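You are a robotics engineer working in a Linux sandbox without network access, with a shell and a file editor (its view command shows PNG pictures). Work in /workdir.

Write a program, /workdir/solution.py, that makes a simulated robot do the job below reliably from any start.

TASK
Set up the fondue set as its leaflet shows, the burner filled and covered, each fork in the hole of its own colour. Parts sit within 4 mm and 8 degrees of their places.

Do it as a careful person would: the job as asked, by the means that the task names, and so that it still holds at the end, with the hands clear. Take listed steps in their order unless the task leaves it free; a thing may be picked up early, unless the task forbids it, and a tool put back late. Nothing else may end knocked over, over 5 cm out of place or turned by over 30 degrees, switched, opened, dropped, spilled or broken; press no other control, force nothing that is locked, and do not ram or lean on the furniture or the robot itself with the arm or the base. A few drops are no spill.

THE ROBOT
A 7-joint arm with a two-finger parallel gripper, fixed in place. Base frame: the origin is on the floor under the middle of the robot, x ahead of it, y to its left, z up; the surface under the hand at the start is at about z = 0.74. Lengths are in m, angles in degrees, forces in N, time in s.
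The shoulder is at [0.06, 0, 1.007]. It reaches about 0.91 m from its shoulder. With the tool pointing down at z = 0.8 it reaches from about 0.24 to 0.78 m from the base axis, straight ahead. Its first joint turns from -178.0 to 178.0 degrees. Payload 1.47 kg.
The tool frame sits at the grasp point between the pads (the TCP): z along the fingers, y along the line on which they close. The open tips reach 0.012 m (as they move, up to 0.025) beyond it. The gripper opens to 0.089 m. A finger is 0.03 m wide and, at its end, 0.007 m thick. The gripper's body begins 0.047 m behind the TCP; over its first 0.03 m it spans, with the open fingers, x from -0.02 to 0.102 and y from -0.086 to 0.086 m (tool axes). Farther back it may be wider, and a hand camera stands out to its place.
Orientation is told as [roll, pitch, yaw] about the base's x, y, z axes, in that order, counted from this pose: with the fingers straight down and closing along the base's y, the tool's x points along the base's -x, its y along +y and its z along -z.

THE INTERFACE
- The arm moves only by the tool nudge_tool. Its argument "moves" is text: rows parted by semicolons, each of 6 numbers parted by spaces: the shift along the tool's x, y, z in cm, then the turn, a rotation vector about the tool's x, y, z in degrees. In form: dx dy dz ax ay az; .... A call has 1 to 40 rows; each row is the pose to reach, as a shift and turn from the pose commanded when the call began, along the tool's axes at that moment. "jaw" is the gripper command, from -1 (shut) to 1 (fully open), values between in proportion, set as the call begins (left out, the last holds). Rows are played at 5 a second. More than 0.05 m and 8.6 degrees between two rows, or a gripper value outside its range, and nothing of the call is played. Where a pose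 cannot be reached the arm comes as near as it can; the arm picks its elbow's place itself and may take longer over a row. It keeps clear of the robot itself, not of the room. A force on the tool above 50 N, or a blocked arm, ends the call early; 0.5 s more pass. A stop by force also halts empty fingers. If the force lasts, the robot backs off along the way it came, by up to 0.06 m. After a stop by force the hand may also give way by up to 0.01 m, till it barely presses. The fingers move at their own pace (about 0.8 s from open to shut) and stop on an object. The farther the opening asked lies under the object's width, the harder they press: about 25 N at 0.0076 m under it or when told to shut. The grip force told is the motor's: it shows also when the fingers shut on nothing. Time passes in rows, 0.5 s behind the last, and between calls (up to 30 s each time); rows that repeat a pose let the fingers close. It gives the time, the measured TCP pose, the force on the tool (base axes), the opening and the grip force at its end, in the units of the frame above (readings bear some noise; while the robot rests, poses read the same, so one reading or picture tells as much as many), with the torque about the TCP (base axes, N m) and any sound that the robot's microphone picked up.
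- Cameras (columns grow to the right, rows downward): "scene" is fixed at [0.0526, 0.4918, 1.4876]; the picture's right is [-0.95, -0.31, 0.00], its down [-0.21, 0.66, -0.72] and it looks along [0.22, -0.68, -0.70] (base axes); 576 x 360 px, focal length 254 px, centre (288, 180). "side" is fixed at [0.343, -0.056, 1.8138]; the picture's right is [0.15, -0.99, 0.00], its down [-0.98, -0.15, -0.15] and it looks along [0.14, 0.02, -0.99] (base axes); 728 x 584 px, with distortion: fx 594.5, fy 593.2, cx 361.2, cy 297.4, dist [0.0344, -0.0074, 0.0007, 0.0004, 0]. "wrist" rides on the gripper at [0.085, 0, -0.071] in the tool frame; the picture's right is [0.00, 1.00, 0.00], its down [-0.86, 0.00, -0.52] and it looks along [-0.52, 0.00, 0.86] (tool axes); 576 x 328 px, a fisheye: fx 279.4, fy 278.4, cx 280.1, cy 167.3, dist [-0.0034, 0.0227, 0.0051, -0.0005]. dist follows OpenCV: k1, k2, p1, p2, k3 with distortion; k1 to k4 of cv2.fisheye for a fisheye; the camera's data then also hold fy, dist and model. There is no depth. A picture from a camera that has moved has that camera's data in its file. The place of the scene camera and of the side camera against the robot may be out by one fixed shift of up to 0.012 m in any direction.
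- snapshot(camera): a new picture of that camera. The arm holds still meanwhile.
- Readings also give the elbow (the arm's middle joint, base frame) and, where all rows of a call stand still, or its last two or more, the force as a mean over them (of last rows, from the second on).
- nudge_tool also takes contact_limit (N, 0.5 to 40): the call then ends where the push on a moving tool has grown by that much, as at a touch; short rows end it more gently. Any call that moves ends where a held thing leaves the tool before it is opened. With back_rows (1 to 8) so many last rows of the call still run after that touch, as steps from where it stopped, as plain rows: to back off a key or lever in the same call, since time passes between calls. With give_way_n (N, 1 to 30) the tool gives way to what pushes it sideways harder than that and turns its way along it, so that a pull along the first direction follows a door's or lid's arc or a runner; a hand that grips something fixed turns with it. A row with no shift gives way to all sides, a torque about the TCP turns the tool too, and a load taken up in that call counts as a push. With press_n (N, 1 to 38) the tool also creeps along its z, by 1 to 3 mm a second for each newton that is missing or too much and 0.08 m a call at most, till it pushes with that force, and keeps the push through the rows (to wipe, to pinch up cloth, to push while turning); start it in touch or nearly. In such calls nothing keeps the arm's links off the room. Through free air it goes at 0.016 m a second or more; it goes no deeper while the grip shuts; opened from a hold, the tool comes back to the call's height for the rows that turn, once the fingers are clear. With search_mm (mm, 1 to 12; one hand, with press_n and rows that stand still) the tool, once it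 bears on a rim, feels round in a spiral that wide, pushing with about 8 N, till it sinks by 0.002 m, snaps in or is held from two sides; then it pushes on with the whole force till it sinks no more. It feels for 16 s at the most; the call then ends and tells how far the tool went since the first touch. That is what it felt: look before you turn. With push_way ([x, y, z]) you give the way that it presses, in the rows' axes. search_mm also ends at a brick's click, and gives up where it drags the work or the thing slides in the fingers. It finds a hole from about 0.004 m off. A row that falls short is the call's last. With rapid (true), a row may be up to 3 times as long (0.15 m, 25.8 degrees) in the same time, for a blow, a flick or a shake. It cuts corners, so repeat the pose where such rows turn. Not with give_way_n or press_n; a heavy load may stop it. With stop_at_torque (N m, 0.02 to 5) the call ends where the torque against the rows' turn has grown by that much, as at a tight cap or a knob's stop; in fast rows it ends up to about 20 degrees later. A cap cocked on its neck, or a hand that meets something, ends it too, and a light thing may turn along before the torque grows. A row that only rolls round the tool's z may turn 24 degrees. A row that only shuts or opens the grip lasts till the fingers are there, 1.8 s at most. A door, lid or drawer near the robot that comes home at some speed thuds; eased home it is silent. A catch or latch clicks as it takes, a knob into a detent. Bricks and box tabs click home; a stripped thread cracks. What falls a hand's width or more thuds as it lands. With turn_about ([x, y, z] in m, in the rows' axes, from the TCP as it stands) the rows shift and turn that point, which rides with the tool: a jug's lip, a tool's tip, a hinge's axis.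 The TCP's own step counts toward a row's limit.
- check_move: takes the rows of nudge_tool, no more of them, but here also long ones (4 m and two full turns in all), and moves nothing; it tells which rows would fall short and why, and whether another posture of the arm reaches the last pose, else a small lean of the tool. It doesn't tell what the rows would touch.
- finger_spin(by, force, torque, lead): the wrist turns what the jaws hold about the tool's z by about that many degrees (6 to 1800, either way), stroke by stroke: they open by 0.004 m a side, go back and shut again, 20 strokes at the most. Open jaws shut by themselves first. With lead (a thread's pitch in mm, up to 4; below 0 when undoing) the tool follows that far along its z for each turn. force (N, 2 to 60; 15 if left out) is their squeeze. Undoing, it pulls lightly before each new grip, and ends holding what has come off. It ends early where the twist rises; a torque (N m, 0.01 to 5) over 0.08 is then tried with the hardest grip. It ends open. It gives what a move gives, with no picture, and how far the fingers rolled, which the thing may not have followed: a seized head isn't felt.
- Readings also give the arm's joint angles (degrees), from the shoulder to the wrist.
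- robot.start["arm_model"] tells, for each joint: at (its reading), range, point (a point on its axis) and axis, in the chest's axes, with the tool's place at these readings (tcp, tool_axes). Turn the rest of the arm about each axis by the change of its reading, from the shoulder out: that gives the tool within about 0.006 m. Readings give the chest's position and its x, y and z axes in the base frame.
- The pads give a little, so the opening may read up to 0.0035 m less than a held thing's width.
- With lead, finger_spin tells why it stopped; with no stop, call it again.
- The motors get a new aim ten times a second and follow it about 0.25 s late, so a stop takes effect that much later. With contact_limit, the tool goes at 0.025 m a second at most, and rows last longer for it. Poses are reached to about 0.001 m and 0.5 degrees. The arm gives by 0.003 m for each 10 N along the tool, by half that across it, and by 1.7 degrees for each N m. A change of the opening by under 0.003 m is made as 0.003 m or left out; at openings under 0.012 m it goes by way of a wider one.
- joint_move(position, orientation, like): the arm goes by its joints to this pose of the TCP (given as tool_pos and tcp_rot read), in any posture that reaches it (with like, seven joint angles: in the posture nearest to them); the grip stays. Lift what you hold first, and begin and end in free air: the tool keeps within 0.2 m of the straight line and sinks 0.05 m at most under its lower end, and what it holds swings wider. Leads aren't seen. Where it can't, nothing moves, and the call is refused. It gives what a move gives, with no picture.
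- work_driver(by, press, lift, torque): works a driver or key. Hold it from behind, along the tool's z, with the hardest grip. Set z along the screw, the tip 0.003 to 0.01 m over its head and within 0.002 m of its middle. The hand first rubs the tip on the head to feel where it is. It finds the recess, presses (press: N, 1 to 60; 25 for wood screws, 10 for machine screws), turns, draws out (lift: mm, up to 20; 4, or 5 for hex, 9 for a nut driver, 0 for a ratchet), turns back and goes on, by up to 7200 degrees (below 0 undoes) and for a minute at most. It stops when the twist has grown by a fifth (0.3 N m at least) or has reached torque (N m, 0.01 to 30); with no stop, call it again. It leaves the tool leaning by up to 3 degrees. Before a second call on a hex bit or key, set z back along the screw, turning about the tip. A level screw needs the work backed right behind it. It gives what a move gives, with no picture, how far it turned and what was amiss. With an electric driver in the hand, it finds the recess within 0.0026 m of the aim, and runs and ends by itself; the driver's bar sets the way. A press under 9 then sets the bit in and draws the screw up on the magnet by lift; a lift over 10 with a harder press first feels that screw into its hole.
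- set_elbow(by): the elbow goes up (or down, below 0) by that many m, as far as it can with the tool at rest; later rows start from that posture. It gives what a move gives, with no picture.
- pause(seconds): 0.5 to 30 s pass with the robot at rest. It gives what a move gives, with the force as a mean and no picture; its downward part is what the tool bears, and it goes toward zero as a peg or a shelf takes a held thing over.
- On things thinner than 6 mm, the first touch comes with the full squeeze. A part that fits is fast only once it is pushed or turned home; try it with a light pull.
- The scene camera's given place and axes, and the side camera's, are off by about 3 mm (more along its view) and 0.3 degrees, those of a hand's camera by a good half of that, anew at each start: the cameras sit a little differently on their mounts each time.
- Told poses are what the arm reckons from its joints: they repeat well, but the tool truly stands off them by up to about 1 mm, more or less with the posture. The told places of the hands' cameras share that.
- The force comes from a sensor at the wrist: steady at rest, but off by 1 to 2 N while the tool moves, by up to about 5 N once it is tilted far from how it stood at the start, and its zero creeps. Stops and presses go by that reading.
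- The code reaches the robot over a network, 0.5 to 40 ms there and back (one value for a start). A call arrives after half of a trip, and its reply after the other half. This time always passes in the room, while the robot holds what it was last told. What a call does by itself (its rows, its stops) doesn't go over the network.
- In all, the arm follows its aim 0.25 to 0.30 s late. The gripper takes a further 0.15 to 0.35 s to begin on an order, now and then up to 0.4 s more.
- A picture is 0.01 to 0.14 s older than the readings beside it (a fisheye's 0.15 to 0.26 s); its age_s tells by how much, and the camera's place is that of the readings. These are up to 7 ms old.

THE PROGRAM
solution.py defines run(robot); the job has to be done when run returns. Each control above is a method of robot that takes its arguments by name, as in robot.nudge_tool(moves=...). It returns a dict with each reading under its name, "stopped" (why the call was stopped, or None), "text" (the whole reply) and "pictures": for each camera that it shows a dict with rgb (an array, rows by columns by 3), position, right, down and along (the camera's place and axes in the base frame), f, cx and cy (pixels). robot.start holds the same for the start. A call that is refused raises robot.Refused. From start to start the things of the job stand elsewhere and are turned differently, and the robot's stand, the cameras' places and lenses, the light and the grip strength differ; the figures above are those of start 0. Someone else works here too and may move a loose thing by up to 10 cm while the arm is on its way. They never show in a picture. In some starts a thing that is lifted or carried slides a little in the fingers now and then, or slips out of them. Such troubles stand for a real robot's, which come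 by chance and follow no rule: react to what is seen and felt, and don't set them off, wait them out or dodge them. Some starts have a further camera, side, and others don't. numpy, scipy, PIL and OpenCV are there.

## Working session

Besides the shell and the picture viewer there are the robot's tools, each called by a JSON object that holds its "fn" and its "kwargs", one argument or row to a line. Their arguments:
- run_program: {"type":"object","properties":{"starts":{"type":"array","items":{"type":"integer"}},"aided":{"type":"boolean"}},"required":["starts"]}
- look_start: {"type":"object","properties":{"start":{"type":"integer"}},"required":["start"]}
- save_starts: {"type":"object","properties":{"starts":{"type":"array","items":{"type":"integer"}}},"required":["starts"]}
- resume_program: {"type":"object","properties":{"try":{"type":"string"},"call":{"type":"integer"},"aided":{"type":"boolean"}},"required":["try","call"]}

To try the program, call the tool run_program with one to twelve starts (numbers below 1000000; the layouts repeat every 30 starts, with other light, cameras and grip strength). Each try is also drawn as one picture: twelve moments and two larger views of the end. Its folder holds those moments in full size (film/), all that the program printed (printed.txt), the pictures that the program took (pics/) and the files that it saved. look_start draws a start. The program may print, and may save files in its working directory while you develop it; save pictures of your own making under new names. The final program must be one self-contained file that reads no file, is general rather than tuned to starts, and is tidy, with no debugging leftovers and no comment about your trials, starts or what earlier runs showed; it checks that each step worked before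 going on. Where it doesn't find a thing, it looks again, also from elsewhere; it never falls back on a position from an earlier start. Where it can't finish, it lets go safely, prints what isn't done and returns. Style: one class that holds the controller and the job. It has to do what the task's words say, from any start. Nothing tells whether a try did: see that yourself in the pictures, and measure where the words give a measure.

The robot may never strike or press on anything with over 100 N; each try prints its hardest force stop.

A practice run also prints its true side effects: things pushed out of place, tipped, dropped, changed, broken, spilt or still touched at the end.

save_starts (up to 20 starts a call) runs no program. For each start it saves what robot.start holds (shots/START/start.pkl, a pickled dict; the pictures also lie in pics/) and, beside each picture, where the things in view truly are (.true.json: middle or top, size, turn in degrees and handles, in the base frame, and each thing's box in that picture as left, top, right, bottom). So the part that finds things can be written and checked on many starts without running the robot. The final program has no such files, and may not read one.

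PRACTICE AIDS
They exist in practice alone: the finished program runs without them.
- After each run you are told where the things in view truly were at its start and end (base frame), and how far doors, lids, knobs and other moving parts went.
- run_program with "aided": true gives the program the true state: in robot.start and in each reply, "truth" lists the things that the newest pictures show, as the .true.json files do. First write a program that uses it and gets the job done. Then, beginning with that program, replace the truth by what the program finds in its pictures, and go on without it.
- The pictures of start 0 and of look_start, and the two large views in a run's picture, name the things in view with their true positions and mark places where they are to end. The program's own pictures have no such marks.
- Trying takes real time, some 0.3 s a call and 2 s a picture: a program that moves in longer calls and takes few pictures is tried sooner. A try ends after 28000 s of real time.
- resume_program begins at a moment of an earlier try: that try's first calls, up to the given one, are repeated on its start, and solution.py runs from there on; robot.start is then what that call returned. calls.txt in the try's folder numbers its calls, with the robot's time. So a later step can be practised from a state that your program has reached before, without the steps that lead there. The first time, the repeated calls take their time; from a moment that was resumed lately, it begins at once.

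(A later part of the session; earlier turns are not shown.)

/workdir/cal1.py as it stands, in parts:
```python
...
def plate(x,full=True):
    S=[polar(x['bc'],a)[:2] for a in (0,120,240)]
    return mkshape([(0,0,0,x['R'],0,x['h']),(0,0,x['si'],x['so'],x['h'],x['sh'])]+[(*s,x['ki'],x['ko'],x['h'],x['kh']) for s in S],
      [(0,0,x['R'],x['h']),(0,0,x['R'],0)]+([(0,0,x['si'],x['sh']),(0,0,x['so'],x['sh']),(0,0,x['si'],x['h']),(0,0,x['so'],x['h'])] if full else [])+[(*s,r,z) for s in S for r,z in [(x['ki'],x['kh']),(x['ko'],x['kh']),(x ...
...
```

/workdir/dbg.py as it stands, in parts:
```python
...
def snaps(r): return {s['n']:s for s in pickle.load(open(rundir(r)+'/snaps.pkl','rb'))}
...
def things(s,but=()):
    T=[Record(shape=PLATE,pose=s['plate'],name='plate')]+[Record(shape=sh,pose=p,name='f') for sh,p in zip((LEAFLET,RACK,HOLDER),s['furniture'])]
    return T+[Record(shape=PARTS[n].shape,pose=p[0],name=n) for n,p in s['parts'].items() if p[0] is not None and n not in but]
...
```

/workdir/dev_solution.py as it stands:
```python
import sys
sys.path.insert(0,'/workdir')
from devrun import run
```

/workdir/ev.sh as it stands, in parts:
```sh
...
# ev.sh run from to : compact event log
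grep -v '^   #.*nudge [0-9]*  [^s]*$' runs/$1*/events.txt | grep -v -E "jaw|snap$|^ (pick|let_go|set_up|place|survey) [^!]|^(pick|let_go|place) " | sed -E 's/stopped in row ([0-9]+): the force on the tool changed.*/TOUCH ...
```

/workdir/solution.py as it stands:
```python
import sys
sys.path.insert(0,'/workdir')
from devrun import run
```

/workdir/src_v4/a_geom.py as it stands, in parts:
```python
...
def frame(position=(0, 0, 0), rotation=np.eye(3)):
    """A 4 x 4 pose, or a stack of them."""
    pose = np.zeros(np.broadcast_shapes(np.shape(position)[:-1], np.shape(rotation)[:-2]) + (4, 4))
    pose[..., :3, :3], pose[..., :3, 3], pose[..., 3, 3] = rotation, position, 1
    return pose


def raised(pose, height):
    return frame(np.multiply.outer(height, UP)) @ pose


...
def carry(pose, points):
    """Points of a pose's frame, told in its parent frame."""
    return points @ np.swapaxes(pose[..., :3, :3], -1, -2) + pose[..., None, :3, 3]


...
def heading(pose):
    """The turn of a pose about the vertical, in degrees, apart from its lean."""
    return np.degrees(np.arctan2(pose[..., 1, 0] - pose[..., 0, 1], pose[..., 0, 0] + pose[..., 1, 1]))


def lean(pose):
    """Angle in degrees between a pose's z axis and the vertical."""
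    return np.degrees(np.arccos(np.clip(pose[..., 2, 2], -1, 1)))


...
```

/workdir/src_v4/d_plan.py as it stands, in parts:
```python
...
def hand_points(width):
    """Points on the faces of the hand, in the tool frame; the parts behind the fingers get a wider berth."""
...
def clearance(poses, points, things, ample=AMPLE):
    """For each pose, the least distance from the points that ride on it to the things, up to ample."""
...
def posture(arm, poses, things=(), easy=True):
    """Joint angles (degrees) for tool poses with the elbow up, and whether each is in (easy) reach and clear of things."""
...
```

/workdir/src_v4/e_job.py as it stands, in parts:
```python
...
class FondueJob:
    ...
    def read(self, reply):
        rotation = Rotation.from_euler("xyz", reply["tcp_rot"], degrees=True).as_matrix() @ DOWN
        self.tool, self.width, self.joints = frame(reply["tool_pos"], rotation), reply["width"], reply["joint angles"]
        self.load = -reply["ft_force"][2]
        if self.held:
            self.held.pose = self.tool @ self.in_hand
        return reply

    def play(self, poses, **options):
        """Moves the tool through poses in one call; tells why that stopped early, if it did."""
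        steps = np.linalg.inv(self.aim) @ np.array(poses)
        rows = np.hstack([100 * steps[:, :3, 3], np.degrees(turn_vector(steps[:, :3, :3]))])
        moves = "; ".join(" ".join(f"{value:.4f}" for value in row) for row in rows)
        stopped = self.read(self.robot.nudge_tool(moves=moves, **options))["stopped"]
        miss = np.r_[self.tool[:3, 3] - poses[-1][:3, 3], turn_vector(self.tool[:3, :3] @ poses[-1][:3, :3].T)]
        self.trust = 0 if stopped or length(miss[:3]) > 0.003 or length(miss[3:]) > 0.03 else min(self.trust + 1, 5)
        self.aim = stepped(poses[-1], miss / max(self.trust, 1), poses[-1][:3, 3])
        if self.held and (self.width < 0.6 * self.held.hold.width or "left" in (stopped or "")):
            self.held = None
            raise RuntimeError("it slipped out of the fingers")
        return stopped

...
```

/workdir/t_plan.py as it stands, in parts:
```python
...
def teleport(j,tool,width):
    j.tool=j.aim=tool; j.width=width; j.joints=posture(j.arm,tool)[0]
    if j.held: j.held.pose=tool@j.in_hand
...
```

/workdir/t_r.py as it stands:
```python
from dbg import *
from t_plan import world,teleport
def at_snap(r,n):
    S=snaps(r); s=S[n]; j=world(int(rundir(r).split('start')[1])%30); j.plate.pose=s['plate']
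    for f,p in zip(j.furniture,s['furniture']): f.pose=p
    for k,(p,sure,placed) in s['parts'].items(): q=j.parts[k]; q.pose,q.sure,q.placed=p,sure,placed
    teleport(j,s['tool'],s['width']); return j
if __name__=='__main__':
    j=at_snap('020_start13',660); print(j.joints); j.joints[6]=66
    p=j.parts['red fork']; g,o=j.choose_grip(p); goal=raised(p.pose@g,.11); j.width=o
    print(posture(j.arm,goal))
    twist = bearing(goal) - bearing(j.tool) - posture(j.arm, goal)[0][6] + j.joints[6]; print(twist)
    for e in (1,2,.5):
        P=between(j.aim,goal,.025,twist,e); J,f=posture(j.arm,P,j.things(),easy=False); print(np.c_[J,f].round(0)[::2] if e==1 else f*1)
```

{"fn": "run_program", "kwargs": {
  "starts": [104,105,106,107,108,109]
}}

```text
start 104: the program ran to its end; ended at 825 s after 474 calls; force stops 0; side effects: none; picture: runs/041_start104/film.png
truly, at the start (base frame, m): burner cup middle [0.573, -0.147, 0.764], turned -100.0 degrees; fuel gel insert middle [0.523, -0.284, 0.767], turned 63.0 degrees; brass burner collar middle [0.694, 0.0, 0.764], turned 94.0 degrees; snuffer middle [0.662, -0.319, 0.764], turned -47.0 degrees; iron leg middle [0.48, 0.275, 0.805], turned -90.0 degrees; iron leg middle [0.48, 0.225, 0.805], turned -90.0 degrees; iron leg middle [0.48, 0.175, 0.805], turned -90.0 degrees; iron pot ring middle [0.59, 0.21, 0.758], turned -90.0 degrees; fondue pot middle [0.775, 0.329, 0.784], turned -72.0 degrees; fork ring middle [0.704, 0.12, 0.765], turned -90.0 degrees; red fondue fork middle [0.73, -0.17, 0.821], turned -90.0 degrees; yellow fondue fork middle [0.68, -0.215, 0.821], turned -90.0 degrees; green fondue fork middle [0.68, -0.125, 0.821], turned -90.0 degrees; blue fondue fork middle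 [0.73, -0.215, 0.821], turned -90.0 degrees; white fondue fork middle [0.68, -0.17, 0.821], turned -90.0 degrees; purple fondue fork middle [0.73, -0.125, 0.821], turned -90.0 degrees
truly, at the end (base frame, m): burner cup middle [0.55, 0.01, 0.773], turned -84.0 degrees; fuel gel insert middle [0.55, 0.011, 0.78], turned 94.0 degrees; brass burner collar middle [0.549, 0.01, 0.79], turned 94.0 degrees; snuffer middle [0.55, 0.011, 0.809], turned -17.0 degrees; iron leg middle [0.515, 0.071, 0.812], turned -120.0 degrees; iron leg middle [0.514, -0.051, 0.812], turned -135.0 degrees; iron leg middle [0.619, 0.01, 0.812], turned -105.0 degrees; iron pot ring middle [0.56, 0.01, 0.857], turned -90.0 degrees; fondue pot middle [0.552, 0.009, 0.889], turned -90.0 degrees; fork ring middle [0.551, 0.01, 0.929], turned -90.0 degrees; red fondue fork middle [0.55, -0.029, 0.934], turned -90.0 degrees; yellow fondue fork middle [0.584, -0.011, 0.934], turned -91.0 degrees; green fondue fork middle [0.585, 0.029, 0.934], turned -91.0 degrees; blue fondue fork middle [0.551, 0.049, 0.934], turned -90.0 degrees; white fondue fork middle [0.517, 0.029, 0.934], turned -90.0 degrees; purple fondue fork middle [0.517, -0.01, 0.934], turned -91.0 degrees
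pot: there is no clear way
pot: while putting it back, there is no clear way
The fondue set is set up.

start 105: the program ran to its end; ended at 731 s after 426 calls; force stops 0; side effects: none; picture: runs/041_start105/film.png
truly, at the start (base frame, m): burner cup middle [0.473, -0.074, 0.764], turned -45.0 degrees; fuel gel insert middle [0.461, -0.184, 0.767], turned -180.0 degrees; brass burner collar middle [0.691, -0.2, 0.764], turned -163.0 degrees; snuffer middle [0.745, 0.036, 0.764], turned 159.0 degrees; iron leg middle [0.48, 0.375, 0.805], turned -90.0 degrees; iron leg middle [0.48, 0.325, 0.805], turned -90.0 degrees; iron leg middle [0.48, 0.275, 0.805], turned -90.0 degrees; iron pot ring middle [0.59, 0.31, 0.758], turned -90.0 degrees; fondue pot middle [0.702, 0.388, 0.785], turned -90.0 degrees; fork ring middle [0.724, 0.159, 0.765], turned 179.0 degrees; red fondue fork middle [0.73, -0.07, 0.821], turned -90.0 degrees; yellow fondue fork middle [0.68, -0.115, 0.821], turned -90.0 degrees; green fondue fork middle [0.68, -0.025, 0.821], turned -90.0 degrees; blue fondue fork middle [0.73, -0.115, 0.821], turned -90.0 degrees; white fondue fork middle [0.68, -0.07, 0.821], turned -90.0 degrees; purple fondue fork middle [0.73, -0.025, 0.821], turned -90.0 degrees
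truly, at the end (base frame, m): burner cup middle [0.549, 0.11, 0.773], turned -46.0 degrees; fuel gel insert middle [0.549, 0.11, 0.78], turned -147.0 degrees; brass burner collar middle [0.55, 0.11, 0.79], turned -74.0 degrees; snuffer middle [0.55, 0.109, 0.809], turned 144.0 degrees; iron leg middle [0.515, 0.049, 0.812], turned -135.0 degrees; iron leg middle [0.515, 0.171, 0.812], turned -120.0 degrees; iron leg middle [0.619, 0.11, 0.812], turned -135.0 degrees; iron pot ring middle [0.56, 0.11, 0.857], turned -90.0 degrees; fondue pot middle [0.55, 0.11, 0.889], turned -92.0 degrees; fork ring middle [0.55, 0.11, 0.929], turned -90.0 degrees; red fondue fork middle [0.551, 0.071, 0.934], turned -89.0 degrees; yellow fondue fork middle [0.585, 0.09, 0.934], turned -90.0 degrees; green fondue fork middle [0.584, 0.129, 0.934], turned -90.0 degrees; blue fondue fork middle [0.551, 0.15, 0.934], turned -90.0 degrees; white fondue fork middle [0.516, 0.13, 0.934], turned -90.0 degrees; purple fondue fork middle [0.516, 0.091, 0.934], turned -89.0 degrees
The fondue set is set up.

start 106: the program ran to its end; ended at 730 s after 430 calls; force stops 0; side effects: none; picture: runs/041_start106/film.png
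truly, at the start (base frame, m): burner cup middle [0.477, -0.042, 0.764], turned -15.0 degrees; fuel gel insert middle [0.654, -0.222, 0.767], turned -104.0 degrees; brass burner collar middle [0.506, -0.207, 0.764], turned 95.0 degrees; snuffer middle [0.74, -0.194, 0.764], turned 31.0 degrees; iron leg middle [0.48, 0.375, 0.805], turned -90.0 degrees; iron leg middle [0.48, 0.325, 0.805], turned -90.0 degrees; iron leg middle [0.48, 0.275, 0.805], turned -90.0 degrees; iron pot ring middle [0.59, 0.31, 0.758], turned -90.0 degrees; fondue pot middle [0.702, 0.388, 0.785], turned -90.0 degrees; fork ring middle [0.704, 0.22, 0.765], turned -90.0 degrees; red fondue fork middle [0.73, -0.07, 0.821], turned -90.0 degrees; yellow fondue fork middle [0.68, -0.115, 0.821], turned -90.0 degrees; green fondue fork middle [0.68, -0.025, 0.821], turned -90.0 degrees; blue fondue fork middle [0.73, -0.115, 0.821], turned -90.0 degrees; white fondue fork middle [0.68, -0.07, 0.821], turned -90.0 degrees; purple fondue fork middle [0.73, -0.025, 0.821], turned -90.0 degrees
truly, at the end (base frame, m): burner cup middle [0.55, 0.11, 0.773], turned -15.0 degrees; fuel gel insert middle [0.55, 0.11, 0.78], turned -73.0 degrees; brass burner collar middle [0.549, 0.11, 0.79], turned 124.0 degrees; snuffer middle [0.549, 0.11, 0.809], turned 61.0 degrees; iron leg middle [0.515, 0.171, 0.812], turned -121.0 degrees; iron leg middle [0.515, 0.05, 0.812], turned -135.0 degrees; iron leg middle [0.62, 0.11, 0.812], turned -120.0 degrees; iron pot ring middle [0.56, 0.11, 0.857], turned -90.0 degrees; fondue pot middle [0.55, 0.11, 0.889], turned -90.0 degrees; fork ring middle [0.551, 0.11, 0.929], turned -90.0 degrees; red fondue fork middle [0.55, 0.071, 0.934], turned -90.0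 degrees; yellow fondue fork middle [0.584, 0.09, 0.934], turned -89.0 degrees; green fondue fork middle [0.584, 0.129, 0.934], turned -90.0 degrees; blue fondue fork middle [0.551, 0.15, 0.934], turned -89.0 degrees; white fondue fork middle [0.516, 0.13, 0.934], turned -90.0 degrees; purple fondue fork middle [0.516, 0.091, 0.934], turned -90.0 degrees
The fondue set is set up.

start 107: the program ran to its end; ended at 738 s after 426 calls; force stops 0; side effects: none; picture: runs/041_start107/film.png
truly, at the start (base frame, m): burner cup middle [0.436, -0.196, 0.761], turned -90.0 degrees; fuel gel insert middle [0.632, -0.229, 0.767], turned -56.0 degrees; brass burner collar middle [0.709, -0.033, 0.764], turned 87.0 degrees; snuffer middle [0.661, -0.311, 0.764], turned 5.0 degrees; iron leg middle [0.48, 0.275, 0.805], turned -90.0 degrees; iron leg middle [0.48, 0.225, 0.805], turned -90.0 degrees; iron leg middle [0.48, 0.175, 0.805], turned -90.0 degrees; iron pot ring middle [0.59, 0.21, 0.758], turned -90.0 degrees; fondue pot middle [0.629, 0.385, 0.783], turned -19.0 degrees; fork ring middle [0.704, 0.12, 0.765], turned -90.0 degrees; red fondue fork middle [0.73, -0.17, 0.821], turned -90.0 degrees; yellow fondue fork middle [0.68, -0.215, 0.821], turned -90.0 degrees; green fondue fork middle [0.68, -0.125, 0.821], turned -90.0 degrees; blue fondue fork middle [0.73, -0.215, 0.821], turned -90.0 degrees; white fondue fork middle [0.68, -0.17, 0.821], turned -90.0 degrees; purple fondue fork middle [0.73, -0.125, 0.821], turned -90.0 degrees
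truly, at the end (base frame, m): burner cup middle [0.55, 0.01, 0.773], turned 13.0 degrees; fuel gel insert middle [0.55, 0.01, 0.78], turned -12.0 degrees; brass burner collar middle [0.55, 0.01, 0.79], turned 86.0 degrees; snuffer middle [0.55, 0.01, 0.809], turned 35.0 degrees; iron leg middle [0.515, 0.071, 0.812], turned -120.0 degrees; iron leg middle [0.515, -0.051, 0.812], turned -135.0 degrees; iron leg middle [0.62, 0.01, 0.812], turned -120.0 degrees; iron pot ring middle [0.561, 0.01, 0.857], turned -90.0 degrees; fondue pot middle [0.551, 0.009, 0.889], turned -91.0 degrees; fork ring middle [0.551, 0.01, 0.929], turned -90.0 degrees; red fondue fork middle [0.551, -0.029, 0.934], turned -90.0 degrees; yellow fondue fork middle [0.584, -0.01, 0.934], turned -90.0 degrees; green fondue fork middle [0.585, 0.029, 0.934], turned -90.0 degrees; blue fondue fork middle [0.55, 0.049, 0.934], turned -90.0 degrees; white fondue fork middle [0.516, 0.029, 0.934], turned -90.0 degrees; purple fondue fork middle [0.517, -0.011, 0.934], turned -90.0 degrees
The fondue set is set up.

start 108: the program ran to its end; ended at 1219 s after 739 calls; force stops 0; side effects: none; picture: runs/041_start108/film.png
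truly, at the start (base frame, m): burner cup middle [0.69, 0.126, 0.764], turned 99.0 degrees; fuel gel insert middle [0.608, -0.09, 0.767], turned 117.0 degrees; brass burner collar middle [0.468, 0.053, 0.764], turned 47.0 degrees; snuffer middle [0.678, -0.089, 0.764], turned 162.0 degrees; iron leg middle [0.48, 0.475, 0.805], turned -90.0 degrees; iron leg middle [0.48, 0.425, 0.805], turned -90.0 degrees; iron leg middle [0.48, 0.375, 0.805], turned -90.0 degrees; iron pot ring middle [0.59, 0.41, 0.758], turned -90.0 degrees; fondue pot middle [0.673, 0.568, 0.785], turned -168.0 degrees; fork ring middle [0.704, 0.32, 0.765], turned -90.0 degrees; red fondue fork middle [0.73, 0.03, 0.821], turned -90.0 degrees; yellow fondue fork middle [0.68, -0.015, 0.821], turned -90.0 degrees; green fondue fork middle [0.68, 0.075, 0.821], turned -90.0 degrees; blue fondue fork middle [0.73, -0.015, 0.821], turned -90.0 degrees; white fondue fork middle [0.68, 0.03, 0.821], turned -90.0 degrees; purple fondue fork middle [0.73, 0.075, 0.821], turned -90.0 degrees
truly, at the end (base frame, m): burner cup middle [0.55, 0.21, 0.773], turned 71.0 degrees; fuel gel insert middle [0.55, 0.209, 0.78], turned 131.0 degrees; brass burner collar middle [0.55, 0.211, 0.79], turned 62.0 degrees; snuffer middle [0.55, 0.21, 0.809], turned -169.0 degrees; iron leg middle [0.514, 0.271, 0.812], turned -12.0 degrees; iron leg middle [0.516, 0.149, 0.812], turned -135.0 degrees; iron leg middle [0.621, 0.21, 0.812], turned -120.0 degrees; iron pot ring middle [0.561, 0.21, 0.857], turned -90.0 degrees; fondue pot middle [0.552, 0.211, 0.889], turned 91.0 degrees; fork ring middle [0.551, 0.21, 0.929], turned -90.0 degrees; red fondue fork middle [0.551, 0.17, 0.934], turned -90.0 degrees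; yellow fondue fork middle [0.585, 0.191, 0.934], turned -90.0 degrees; green fondue fork middle [0.585, 0.23, 0.934], turned -90.0 degrees; blue fondue fork middle [0.551, 0.249, 0.934], turned -90.0 degrees; white fondue fork middle [0.517, 0.229, 0.934], turned -90.0 degrees; purple fondue fork middle [0.517, 0.191, 0.934], turned -90.0 degrees
burner cup: it does not go in
burner cup: it does not go in
burner cup: it slipped out of the fingers
leg 3: it slipped out of the fingers
The fondue set is set up.

start 109: the program ran to its end; ended at 746 s after 447 calls; force stops 0; side effects: none; picture: runs/041_start109/film.png
truly, at the start (base frame, m): burner cup middle [0.592, -0.191, 0.764], turned 177.0 degrees; fuel gel insert middle [0.697, 0.115, 0.767], turned 90.0 degrees; brass burner collar middle [0.58, -0.04, 0.764], turned -90.0 degrees; snuffer middle [0.472, -0.189, 0.764], turned 20.0 degrees; iron leg middle [0.48, 0.375, 0.805], turned -90.0 degrees; iron leg middle [0.48, 0.325, 0.805], turned -90.0 degrees; iron leg middle [0.48, 0.275, 0.805], turned -90.0 degrees; iron pot ring middle [0.59, 0.31, 0.758], turned -90.0 degrees; fondue pot middle [0.702, 0.388, 0.785], turned -90.0 degrees; fork ring middle [0.704, 0.22, 0.765], turned -90.0 degrees; red fondue fork middle [0.73, -0.07, 0.821], turned -90.0 degrees; yellow fondue fork middle [0.68, -0.115, 0.821], turned -90.0 degrees; green fondue fork middle [0.68, -0.025, 0.821], turned -90.0 degrees; blue fondue fork middle [0.73, -0.115, 0.821], turned -90.0 degrees; white fondue fork middle [0.68, -0.07, 0.821], turned -90.0 degrees; purple fondue fork middle [0.73, -0.025, 0.821], turned -90.0 degrees
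truly, at the end (base frame, m): burner cup middle [0.549, 0.11, 0.773], turned 177.0 degrees; fuel gel insert middle [0.549, 0.11, 0.78], turned 61.0 degrees; brass burner collar middle [0.55, 0.11, 0.79], turned -105.0 degrees; snuffer middle [0.55, 0.11, 0.809], turned 51.0 degrees; iron leg middle [0.515, 0.171, 0.812], turned -120.0 degrees; iron leg middle [0.515, 0.05, 0.812], turned -135.0 degrees; iron leg middle [0.62, 0.111, 0.812], turned -135.0 degrees; iron pot ring middle [0.56, 0.11, 0.857], turned -90.0 degrees; fondue pot middle [0.55, 0.109, 0.889], turned -90.0 degrees; fork ring middle [0.551, 0.11, 0.929], turned -89.0 degrees; red fondue fork middle [0.552, 0.07, 0.934], turned -90.0 degrees; yellow fondue fork middle [0.585, 0.091, 0.934], turned -89.0 degrees; green fondue fork middle [0.585, 0.13, 0.934], turned -90.0 degrees; blue fondue fork middle [0.55, 0.15, 0.934], turned -90.0 degrees; white fondue fork middle [0.516, 0.129, 0.934], turned -89.0 degrees; purple fondue fork middle [0.517, 0.09, 0.934], turned -90.0 degrees
The fondue set is set up.
```

```bash
cd /workdir && cp solution.py good_v4.py && cp dev_solution.py solution.py && echo '{"noforks":1}' > cfg.json
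```

```text
(no output)
```

{"fn": "run_program", "kwargs": {
  "starts": [104,108],
  "aided": true
}}

```text
start 104: the program ran to its end; ended at 560 s after 313 calls; force stops 0; side effects: none; picture: runs/042_start104/film.png
truly, at the start (base frame, m): burner cup middle [0.573, -0.147, 0.764], turned -100.0 degrees; fuel gel insert middle [0.523, -0.284, 0.767], turned 63.0 degrees; brass burner collar middle [0.694, 0.0, 0.764], turned 94.0 degrees; snuffer middle [0.662, -0.319, 0.764], turned -47.0 degrees; iron leg middle [0.48, 0.275, 0.805], turned -90.0 degrees; iron leg middle [0.48, 0.225, 0.805], turned -90.0 degrees; iron leg middle [0.48, 0.175, 0.805], turned -90.0 degrees; iron pot ring middle [0.59, 0.21, 0.758], turned -90.0 degrees; fondue pot middle [0.775, 0.329, 0.784], turned -72.0 degrees; fork ring middle [0.704, 0.12, 0.765], turned -90.0 degrees; red fondue fork middle [0.73, -0.17, 0.821], turned -90.0 degrees; yellow fondue fork middle [0.68, -0.215, 0.821], turned -90.0 degrees; green fondue fork middle [0.68, -0.125, 0.821], turned -90.0 degrees; blue fondue fork middle [0.73, -0.215, 0.821], turned -90.0 degrees; white fondue fork middle [0.68, -0.17, 0.821], turned -90.0 degrees; purple fondue fork middle [0.73, -0.125, 0.821], turned -90.0 degrees
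truly, at the end (base frame, m): burner cup middle [0.55, 0.011, 0.773], turned -87.0 degrees; fuel gel insert middle [0.55, 0.011, 0.78], turned 93.0 degrees; brass burner collar middle [0.55, 0.01, 0.79], turned 93.0 degrees; snuffer middle [0.55, 0.01, 0.809], turned -17.0 degrees; iron leg middle [0.515, 0.071, 0.812], turned -120.0 degrees; iron leg middle [0.514, -0.05, 0.812], turned -135.0 degrees; iron leg middle [0.62, 0.01, 0.812], turned -105.0 degrees; iron pot ring middle [0.56, 0.01, 0.857], turned -90.0 degrees; fondue pot middle [0.552, 0.01, 0.889], turned -90.0 degrees; fork ring middle [0.551, 0.011, 0.929], turned -90.0 degrees; red fondue fork middle [0.73, -0.17, 0.821], turned -90.0 degrees; yellow fondue fork middle [0.68, -0.215, 0.821], turned -90.0 degrees; green fondue fork middle [0.68, -0.125, 0.821], turned -90.0 degrees; blue fondue fork middle [0.73, -0.215, 0.821], turned -90.0 degrees; white fondue fork middle [0.68, -0.17, 0.821], turned -90.0 degrees; purple fondue fork middle [0.73, -0.125, 0.821], turned -90.0 degrees
pot: there is no clear way
pot: while putting it back, there is no clear way
The fondue set is set up.
worst 2.0 
calls 311 pics 57 t 559.2 cpu 170 MB 347

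start 108: the program ran to its end; ended at 476 s after 282 calls; force stops 0; side effects: none; picture: runs/042_start108/film.png
truly, at the start (base frame, m): burner cup middle [0.69, 0.126, 0.764], turned 99.0 degrees; fuel gel insert middle [0.608, -0.09, 0.767], turned 117.0 degrees; brass burner collar middle [0.468, 0.053, 0.764], turned 47.0 degrees; snuffer middle [0.678, -0.089, 0.764], turned 162.0 degrees; iron leg middle [0.48, 0.475, 0.805], turned -90.0 degrees; iron leg middle [0.48, 0.425, 0.805], turned -90.0 degrees; iron leg middle [0.48, 0.375, 0.805], turned -90.0 degrees; iron pot ring middle [0.59, 0.41, 0.758], turned -90.0 degrees; fondue pot middle [0.673, 0.568, 0.785], turned -168.0 degrees; fork ring middle [0.704, 0.32, 0.765], turned -90.0 degrees; red fondue fork middle [0.73, 0.03, 0.821], turned -90.0 degrees; yellow fondue fork middle [0.68, -0.015, 0.821], turned -90.0 degrees; green fondue fork middle [0.68, 0.075, 0.821], turned -90.0 degrees; blue fondue fork middle [0.73, -0.015, 0.821], turned -90.0 degrees; white fondue fork middle [0.68, 0.03, 0.821], turned -90.0 degrees; purple fondue fork middle [0.73, 0.075, 0.821], turned -90.0 degrees
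truly, at the end (base frame, m): burner cup middle [0.55, 0.21, 0.773], turned 83.0 degrees; fuel gel insert middle [0.55, 0.211, 0.78], turned 117.0 degrees; brass burner collar middle [0.551, 0.211, 0.79], turned 62.0 degrees; snuffer middle [0.551, 0.21, 0.809], turned -169.0 degrees; iron leg middle [0.515, 0.271, 0.812], turned -135.0 degrees; iron leg middle [0.514, 0.149, 0.812], turned -135.0 degrees; iron leg middle [0.62, 0.209, 0.812], turned -135.0 degrees; iron pot ring middle [0.56, 0.21, 0.857], turned -90.0 degrees; fondue pot middle [0.552, 0.211, 0.889], turned 91.0 degrees; fork ring middle [0.551, 0.21, 0.929], turned -90.0 degrees; red fondue fork middle [0.73, 0.03, 0.821], turned -90.0 degrees; yellow fondue fork middle [0.68, -0.015, 0.821], turned -90.0 degrees; green fondue fork middle [0.68, 0.075, 0.821], turned -90.0 degrees; blue fondue fork middle [0.73, -0.015, 0.821], turned -90.0 degrees; white fondue fork middle [0.68, 0.03, 0.821], turned -90.0 degrees; purple fondue fork middle [0.73, 0.075, 0.821], turned -90.0 degrees
The fondue set is set up.
worst 2.2 
calls 280 pics 50 t 475.7 cpu 145 MB 347
```

```bash
cd /workdir && export OMP_NUM_THREADS=1 && grep -n -B12 -A12 "no clear way" runs/042_start104/events.txt | sed -n 1,34p | sed -E 's/ +/ /g; s/stopped in row ([0-9]+): the force on the tool changed.*/TOUCH \1/' | cut -c1-140; ls runs/041_start108/pics | grep wrist.png | sed -n 12,30p | tr '\n' ' '
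```

```text
407- #238 t402 nudge 2 [769.9 278.6 870.3] [ 4. 15.8 169.4] w25.8 F [-0.1 0.8 -0.1] J3 -1 J7 39 
408- #239 snap
409- look_around pot [775.1 328.8 784.1] l15 h18 ERR [ 0.1 -0.2 0.1] tilt 16 yaw -72 e0.68 e0.68 0.48 e0.72 1.0s
410- approach pot [775.1 328.8 784.1] l15 h18 ERR [ 0.1 -0.2 0.1] tilt 16 yaw -72 2.7s
411- #240 t404 nudge 1 [769.9 278.6 870.3] [ 4. 15.8 169.4] w25.8 F [ 0. 0.8 -0.1] J3 -1 J7 39 
412- #241 t412 nudge 39 {'contact_limit': 4} [769.3 275.2 824.8] [ 4.1 15.8 169.4] w25.8 F [0.2 0.7 0.2] J3 -6 J7 39 
413- feel left 1.8 0.0s
414-pick pot ...
415- #242 t414 nudge 3 {'jaw': -1.0} [769.6 275.5 824.6] [ 4.3 15.4 169.4] w6.5 F [ 0. 2.4 -0.2] J3 -6 J7 39 
416- #243 t415 nudge 3 [769.1 275.3 840.6] [ 4.8 15.7 169.9] w6.5 F [-0.3 0.5 -7.1] J3 -6 J7 38 
417- pick pot [773.6 327.4 798.9] l15 h18 ERR [-1.4 -1.6 14.9] tilt 16 yaw -72 0.0s
418-place pot ...
419: place !! there is no clear way []
420-recover pot ...
421-place pot ...
422: place !! there is no clear way []
423- #244 t421 nudge 39 {'contact_limit': 4} [769.5 274.7 824.7] [ 3.9 15.6 169.7] w6.5 F [ 0.2 0.9 -4.8] J3 -6 J7 39 TOUCH 20
424- feel left 23.8 0.0s
425-let_go ...
426- #245 t423 nudge 3 {'jaw': -0.631} [770.3 275.1 824.7] [ 4.1 15.5 169.6] w16.0 F [ 0. 0.5 -0.6] J3 -6 J7 38 
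427- #246 t425 nudge 6 [769.6 275.4 871.4] [ 4.1 15.5 169.7] w16.0 F [-0.1 0.9 -0.9] J3 -6 J7 37 
428- let_go 0.0s
429- #247 t426 nudge 3 {'jaw': -0.631} [769.6 275.5 871.4] [ 4.1 15.5 169.6] w16.0 F [ 0. 0.7 -0.5] J3 -6 J7 37 
430- #248 t427 nudge 6 [767.1 274.1 895.7] [ 4.1 15.5 169.6] w16.0 F [ 0. 0.6 -0.4] J3 -7 J7 36 
431- recover pot [774. 327.5 783.8] l15 h18 ERR [-1. -1.5 -0.2] tilt 16 yaw -72 0.5s
432-approach pot ...
433- #249 t429 nudge 4 [730.3 300.9 968. ] [ -8.6 18.3 178.5] w16.0 F [0. 0.2 0.2] J3 -5 J7 22 
434- #250 t430 nudge 2 [730.3 300.7 967.8] [ -8.6 18.2 178.5] w16.0 F [-0.1 0.5 -0.6] J3 -5 J7 22 
044_wrist.png 047_wrist.png 059_wrist.png 067_wrist.png 071_wrist.png 109_wrist.png 113_wrist.png 153_wrist.png 165_wrist.png 170_wrist.png 176_wrist.png 179_wrist.png 184_wrist.png 187_wrist.png 197_wrist.png 204_wrist.png 208_wrist.png 242_wrist.png 247_wrist.png 
```

```bash
cd /workdir && python3 - <<'E'
import cv2,glob,os,numpy as np,json
F=sorted(glob.glob('runs/041_start108/pics/*_wrist.png'),key=lambda f:int(os.path.basename(f).split('_')[0]))[12:28]
I=[cv2.putText(cv2.imread(f)[40:328,120:440].copy(),os.path.basename(f)[:3],(3,14),0,.5,(0,255,255),1) for f in F]
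cv2.imwrite('v/m.png',np.vstack([np.hstack(I[i:i+4]) for i in range(0,16,4)]))
E
```

```text
(no output)
```

View /workdir/v/m.png

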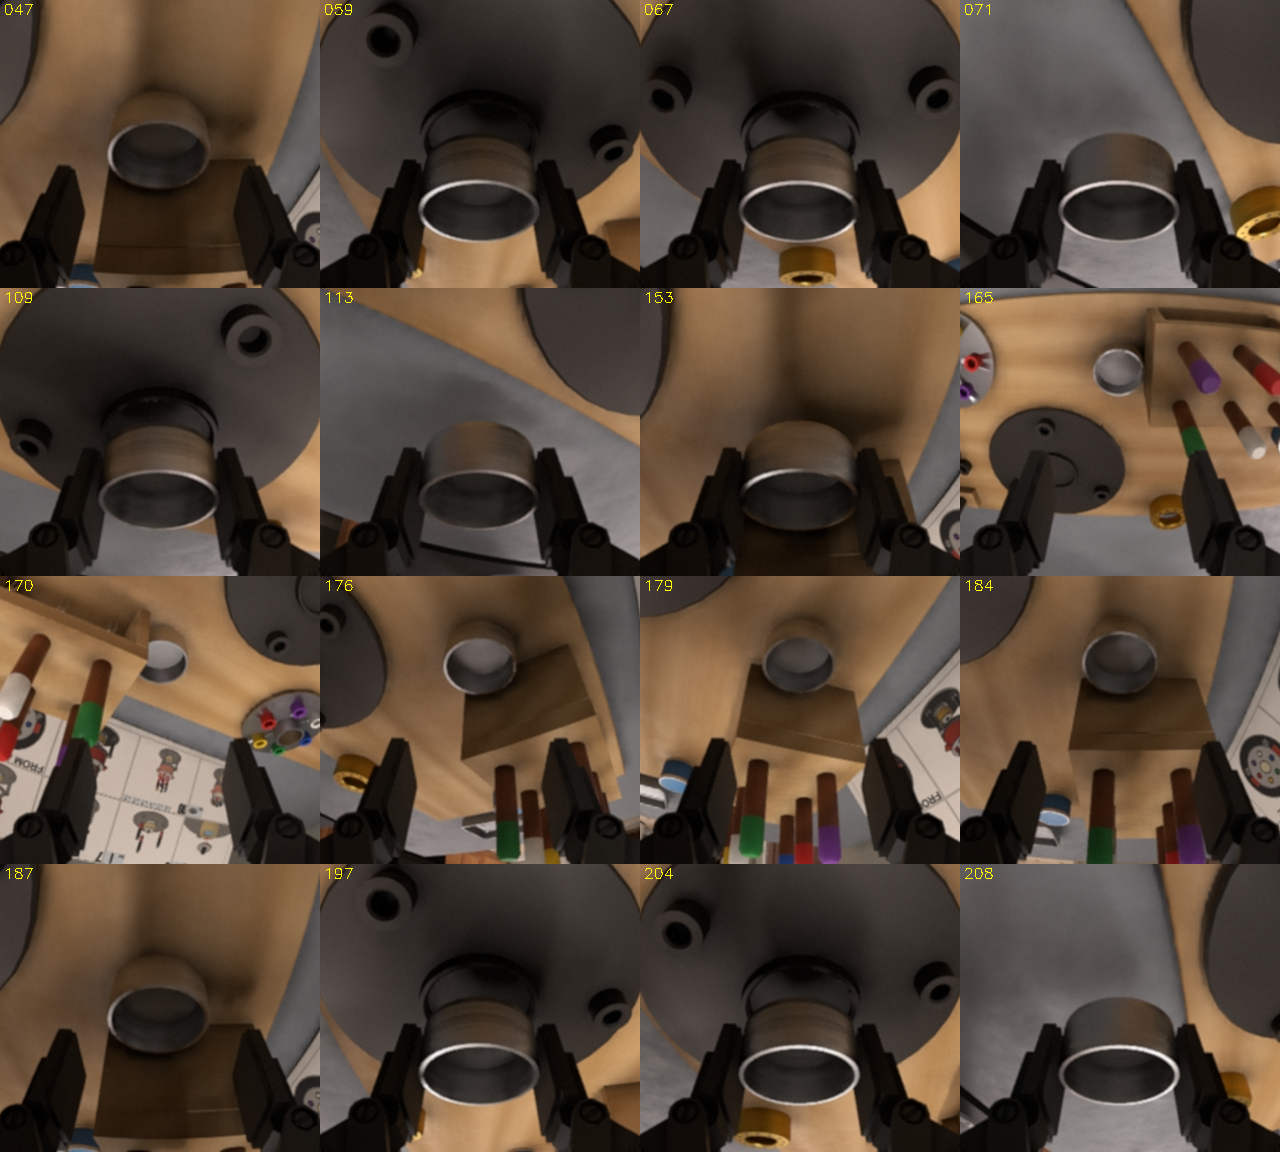

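```bash
cd /workdir && export OMP_NUM_THREADS=1 && sed -n '/^set_up burner cup/,/^set_up fuel/p' runs/042_start108/events.txt | grep -v -E "snap$|nudge 2  " | sed -E 's/ +/ /g; s/stopped in row ([0-9]+): the force on the tool changed.*/TOUCH \1/' | cut -c1-150 | tail -32; sed -n 55,75p runs/041_start108/calls.txt | tr '\n' ';' | sed 's/nudge_tool//g'; cat runs/041_start108/pics/059_wrist.json | tr -d ' \n' | cut -c1-400
```

```text
 #34 t80 nudge 1 [689.6 128.5 873.4] [ 0. -10.3 -90.2] w70.1 F [ 0.6 0.3 -0.2] J3 40 J7 -57 
 look_around burner cup [690.8 126.1 764.4] l0 h0 ERR [0.8 0.1 0.4] tilt 0 yaw 99 e0.51 e0.67 0.48 e0.72 e0.42 e0.31 e0.71 e0.45 e0.42 0.4s
 #37 t84 nudge 6 [690.8 128.5 813.3] [ -0.1 -9.8 -90.2] w70.1 F [0.2 0.1 0. ] J3 40 J7 -55 
 look_around burner cup [690.7 126.2 764.4] l0 h0 ERR [0.7 0.2 0.4] tilt 0 yaw 99 e0.65 e0.66 0.15 e0.67 0.4s
 approach burner cup [690.7 126.2 764.4] l0 h0 ERR [0.7 0.2 0.4] tilt 0 yaw 99 2.0s
 #40 t86 nudge 1 [690.7 128.4 813.4] [ -0.1 -9.8 -90.2] w70.1 F [ 0.2 0.4 -0.1] J3 40 J7 -55 
 #41 t93 nudge 33 {'contact_limit': 4} [690.7 128.1 782. ] [ -0.1 -9.8 -89.7] w70.1 F [ 0.5 0.3 -0.2] J3 38 J7 -54 
 feel left 0.7 0.0s
pick burner cup ...
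 #42 t95 nudge 3 {'jaw': -1.0} [690.7 128.1 782. ] [ -0.1 -9.8 -89.7] w49.9 F [ 0.6 0.2 -0.2] J3 38 J7 -54 
 #43 t96 nudge 3 [690.6 128.2 797.4] [ -0.1 -9.8 -89.7] w49.9 F [ 0.5 0. -0.9] J3 39 J7 -54 
 pick burner cup [690.6 125.8 780.3] l0 h0 ERR [ 0.6 -0.2 16.3] tilt 0 yaw 99 0.0s
place burner cup ...
 #44 t98 nudge 5 [690.7 128.4 870.3] [ -0.1 -9.8 -89.7] w49.9 F [ 0.1 -0.1 -0.9] J3 40 J7 -58 
 #45 t100 nudge 7 [550. 212.4 823.8] [ -0.1 -9.9 -89.8] w49.9 F [ 0.3 0.3 -0.9] J3 47 J7 -39 
 #46 t102 nudge 1 [550.2 212.5 811.3] [ -0.1 -10. -89.8] w49.9 F [ 0.4 0. -0.7] J3 46 J7 -38 
 gauge burner cup [550.6 210.2 793.9] l0 h0 ERR [ 0.6 0.2 -0.1] tilt 0 yaw 99 in hand [ 2.7 0.4 29.7] e0.64 [0. 0.4 0.4]0 q0.64 0.4s
 #49 t105 nudge 3 [551.1 213.6 812.2] [ 0. -9.9 -105.2] w49.9 F [ 0.3 0.1 -1.3] J3 44 J7 -25 
 #50 t106 nudge 3 [551.4 213.4 801.2] [ 0.1 -9.9 -105.2] w49.9 F [ 0.3 0.3 -1.2] J3 44 J7 -24 
 #51 t109 nudge 18 {'contact_limit': 4} [550.7 213.1 792.9] [ 0.1 -9.9 -105.2] w49.9 F [-0.1 0.1 0.1] J3 43 J7 -24 TOUCH 12
 feel left 8.9 0.0s
 #52 t110 nudge 1 [551.4 212.4 792.7] [ 0. -9.8 -105.2] w49.9 F [ 0.2 0.4 -0.2] J3 43 J7 -24 
 place burner cup [551.2 210. 775.1] l0 h-15 ERR [ 1.2 -0. -18.9] tilt 0 yaw 99 0.6s
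 centre burner cup [551.2 210. 775.1] l0 h-15 ERR [ 1.2 -0. -18.9] tilt 0 yaw 99 0.0s
let_go ...
 #53 t111 nudge 3 {'jaw': 0.337} [551.4 212.4 792.7] [ 0. -9.8 -105.2] w58.9 F [ 0.3 0.3 -0.2] J3 43 J7 -24 
 #54 t113 nudge 5 [550.7 212.4 828.1] [ 0.1 -9.8 -105.2] w58.9 F [ 0.2 0.4 -0.7] J3 45 J7 -26 
 let_go 0.0s
 #55 t114 nudge 3 [551.4 212.6 877.7] [ 0. -9.8 -105.2] w58.9 F [ 0.1 0.4 -0.6] J3 47 J7 -29 
 check burner cup [551.1 210.2 773.4] l0 h-15 ERR [1.1 0.2 0.4] tilt 0 yaw 83 0.63 e0.76 0.3s
 set_up burner cup [551.1 210.2 773.4] l0 h-15 ERR [1.1 0.2 0.4] tilt 0 yaw 83 2.9s
set_up fuel gel ...
55 109.4 s ;56 111.1 s ;57 112.1 s ;58 112.1 s snapshot;59 114.4 s ;60 115.1 s ;61 115.9 s ;62 117.0 s ;63 119.8 s ;64 120.8 s ;65 121.5 s ;66 122.7 s ;67 125.5 s ;68 126.5 s ;69 127.2 s ;70 128.6 s ;71 130.9 s ;72 131.9 s ;73 132.7 s ;74 133.8 s ;75 136.4 s ;{"position":[0.5506,0.3082,0.8665],"right":[1.0,-0.0018,-0.0008],"down":[-0.0007,-0.7532,0.6577],"along":[-0.0018,-0.6577,-0.7532],"f":279.4,"cx":280.1,"cy":167.3,"fy":278.4,"dist":[-0.0034,0.0227,0.0051,-0.0005],"model":"fisheye","age_s":0.25}
```

```bash
cd /workdir && cat > t_seat.py <<'E'
import glob,re,collections,numpy as np,sys
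OK=collections.defaultdict(list); NO=collections.defaultdict(list)
for f in sorted(glob.glob('runs/*/events.txt')):
    if int(f[5:8])<int(sys.argv[1]): continue
    L=open(f).read().split('\n'); cur=None; feels=[]; rec=False
    for l in L:
        if l.startswith('recover'): rec=True
        if l.startswith(' recover'): rec=False
        if l.startswith('place ') and not rec: cur=l[6:-4]; feels=[]
        m=re.match(r' feel  left ([\d.]+)',l)
        if m and cur: feels.append(float(m[1]))
        if cur and l.startswith(' place '):
            k='fork' if ' fork' in cur else 'leg' if 'leg' in cur else cur; low=2 if k=='fork ring' else -7
            if feels and '!!' not in l: OK[k].append(feels.pop()+low)
            NO[k]+=[x+low for x in feels]; cur=None
for k,v in OK.items(): print(k,len(v),'in',np.percentile(v,[0,10,50,90,100]).round(1),'not',len(NO[k]),np.sort(NO[k]).round(1)[:14])
E
python3 t_seat.py 25
```

```text
burner cup 32 in [-0.6 -0.5  0.   2.   2.1] not 10 [2.3 2.3 2.4 2.4 2.5 2.5 2.5 2.5 2.6 2.6]
fuel gel 28 in [-1.3 -0.8  0.   1.2  2.2] not 0 []
collar 27 in [-0.1  0.2  0.4  0.6  0.7] not 1 [9.8]
snuffer 27 in [-1.4 -1.1 -0.7 -0.2  0.5] not 0 []
leg 62 in [-0.9 -0.4  0.   1.3  3. ] not 0 []
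pot ring 17 in [-1.  -0.8  0.   0.3  0.6] not 0 []
pot 14 in [-4.1 -2.2  0.5  1.6  2.7] not 0 []
fork ring 13 in [2.1 2.2 2.5 2.7 2.8] not 0 []
fork 48 in [-2.9 -1.1 -0.4  0.   0.3] not 0 []
```

```bash
cd /workdir && python3 - <<'E'
import glob,re,numpy as np
for f in sorted(glob.glob('runs/*/events.txt')):
    if int(f[5:8])<18: continue
    s=open(f).read()
    for m in re.finditer(r'^place burner cup \.\.\.\n(.*?)^ (?:place)[^\n]*\n(.*?)^ (?:check|recover)([^\n]*)',s,flags=re.M|re.S):
        b=m[1]; sh=[float(x)-7 for x in re.findall(r' feel  left ([\d.]+)',b)]
        if not sh: continue
        g=re.findall(r'gauge burner cup \[([^\]]*)\] l(\d+).*?ERR \[([^\]]*)\] tilt (\d+)',b); T=re.findall(r"contact_limit': \d.*?\[([^\]]*)\] \[([^\]]*)\] w",b)
        tilt=np.hypot(*map(float,T[0][1].split()[:2]))
        print(f[5:17].replace('_start',':').strip('/e'),'p%.0f'%tilt,np.round(sh,1).tolist(),'err',[float(x) for x in g[0][2].split()] if g else '','t',g[0][3] if g else '',end=' | ' if len(sh)==1 and sh[0]<1.2 else '\n')
E
```

```text
018:2 p0 [-0.1] err [-1.0, -1.1, 0.1] t 0 | 018:21 p0 [-0.2] err [-0.6, -0.7, -0.4] t 0 | 018:25 p0 [-0.2] err [-0.1, -0.8, -0.5] t 0 | 019:13 p0 [0.3] err [1.1, -0.9, 0.3] t 0 | 019:17 p0 [-0.2] err [-0.6, -0.4, 0.0] t 0 | 019:18 p10 [1.3] err [-0.1, 0.4, 0.2] t 0
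019:22 p0 [0.0] err [0.3, 0.5, 0.1] t 0 | 019:23 p0 [-0.5] err [-0.2, -0.3, -0.2] t 0 | 019:5 p0 [0.1] err [-0.3, 0.1, 0.1] t 0 | 020:13 p0 [0.3] err [0.6, -0.9, 0.3] t 1 | 020:2 p0 [-0.1] err [-0.6, -1.6, 0.1] t 0 | 020:22 p0 [0.4] err [0.9, -0.2, 1.5] t 0 | 022:11 p10 [2.1] err [-0.6, 1.2, -0.3] t 0
022:3 p10 [1.3] err [-0.3, 1.7, -0.9] t 0
022:4 p0 [-0.7] err [-0.8, -0.5, -0.9] t 0 | 022:6 p0 [2.1] err [-0.5, -1.1, -1.0] t 0
022:7 p0 [-0.1] err [-1.1, -0.5, 0.0] t 0 | 022:8 p1 [1.8] err [-1.2, 0.1, -0.2] t 0
024:12 p0 [-0.4] err [-1.2, -0.3, -0.6] t 0 | 024:14 p0 [-0.4] err [-0.8, -0.1, -1.0] t 0 | 024:8 p0 [2.0] err [-0.3, -0.2, -0.6] t 0
025:30 p1 [2.5, 0.0] err [0.5, -0.7, 0.3] t 1
025:31 p0 [0.2] err [0.5, -0.6, 0.1] t 0 | 025:32 p0 [0.2] err [-0.7, 0.1, 0.0] t 1 | 025:33 p10 [1.5] err [0.4, 1.0, -0.1] t 0
025:34 p0 [2.0] err [-0.9, 0.5, -0.3] t 0
025:35 p0 [-0.3] err [0.4, -0.5, 0.3] t 0 | 025:36 p0 [2.5, -0.3] err [-0.6, -0.2, -0.2] t 0
025:39 p0 [-0.5] err [-1.0, -0.6, -1.0] t 0 | 026:30 p0 [2.4, 2.5, 0.2] err [0.1, -0.6, -0.6] t 0
026:31 p0 [0.2] err [-0.1, -1.2, -0.3] t 0 | 026:32 p0 [2.1] err [-1.7, -0.6, -0.6] t 1
026:34 p0 [-0.6] err [-1.2, -0.4, -0.6] t 0 | 026:36 p0 [0.3] err [-0.4, -1.2, -0.4] t 0 | 026:41 p10 [1.9] err [-0.6, 0.5, -0.1] t 0
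027:46 p0 [-0.2] err [-1.2, -1.3, -0.4] t 0 | 027:49 p0 [-0.5] err [-1.2, 0.7, -0.3] t 0 | 027:50 p0 [2.4, 2.6, 0.0] err [-0.4, -0.6, -0.6] t 0
027:54 p0 [-0.2] err [-0.9, 0.6, 0.2] t 0 | 027:56 p0 [-0.2] err [-0.5, 0.0, -0.4] t 1 | 027:57 p0 [-0.4] err [-0.5, -1.5, -0.0] t 0 | 030:70 p0 [-0.4] err [-1.0, -0.8, -1.0] t 0 | 030:71 p10 [2.3, 2.1] err [-0.8, 1.4, -0.4] t 0
030:72 p0 [-0.3] err [-0.9, -1.7, -0.5] t 0 | 030:73 p1 [1.9] err [-0.9, -1.9, -1.0] t 0
031:46 p0 [2.0] err [-0.5, -1.6, -0.8] t 0
031:49 p0 [2.6, 2.5, -0.2] err [-1.5, 0.2, -0.1] t 0
031:50 p1 [2.3, 0.7] err [-1.1, -1.2, -0.1] t 1
031:54 p0 [-0.2] err [-0.5, -1.2, 0.2] t 0 | 031:55 p1 [-0.5] err [-0.9, -1.0, -0.7] t 1 | 031:57 p0 [0.0] err [0.2, -1.5, 0.2] t 0 | 042:104 p0 [-0.4] err [-0.9, 1.1, -0.9] t 0 | 042:108 p10 [1.9] err [0.6, 0.2, -0.1] t 0
```

```bash
cd /workdir && export OMP_NUM_THREADS=1 && cat > t_w.py <<'E'
from t_r import *
j=at_snap('042_start104',239); p=j.parts['pot']; S=snaps('042_start104'); p.pose=S[min(n for n in S if n>239)]['parts']['pot'][0]
tool=frame([.7693,.2752,.8248],Rotation.from_euler('xyz',[4.1,15.8,169.4],degrees=True).as_matrix()@DOWN); j.held=p; j.in_hand=np.linalg.inv(tool)@p.pose; teleport(j,raised(tool,.016),.0065)
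P=raised(j.aim,np.arange(0,.12,.012)); pts=carry(j.in_hand,p.shape.skin); T=j.things(p)
print('reach',posture(j.arm,P,easy=False)[1]*1,'with things',posture(j.arm,P,T,easy=False)[1]*1)
for nm,t in [('leaflet',j.furniture[0]),('board+',Record(shape=BOARD,pose=raised(j.plate.pose,.018))),('fork ring',j.parts['fork ring'])]: print(nm,'pot',(1000*clearance(P,pts,[t])).round(1),'hand',(1000*clearance(P,hand_points(.0065),[t])).round())
print(j.furniture[0].pose[:3,3],heading(j.furniture[0].pose),lean(j.furniture[0].pose))
E
python3 t_w.py; python3 dbg.py 042_start104 236 239; grep -E "pot \[" runs/042_start104/events.txt | grep -E "choose|inspect" | cut -c1-130
```

```text
reach [1 1 1 0 0 0 0 0 0 0] with things [1 1 1 0 0 0 0 0 0 0]
leaflet pot [30. 30. 30. 30. 30. 30. 30. 30. 30. 30.] hand [30. 30. 30. 30. 30. 30. 30. 30. 30. 30.]
board+ pot [-1.6  9.1 20.  30.  30.  30.  30.  30.  30.  30. ] hand [30. 30. 30. 30. 30. 30. 30. 30. 30. 30.]
fork ring pot [30. 30. 30. 30. 30. 30. 30. 30. 30. 30.] hand [30. 30. 30. 30. 30. 30. 30. 30. 30. 30.]
[ 0.7923 -0.0091  0.7461] 1.6714482332818423 30.217254308084122
 choose_grip pot [775.1 329.8 784. ] l15 h18 ERR [0.1 0.8 0. ] tilt 16 yaw -72 pitch 30 open 24  0.7s
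 inspect pot [776.4 327.2 783.7] l15 h18 ERR [-0.6  0.2 -0.3] tilt 15 yaw -73   13.3s
 choose_grip pot [776.4 327.2 783.7] l15 h18 ERR [-0.6  0.2 -0.3] tilt 15 yaw -73 pitch 30 open 24  0.6s
```

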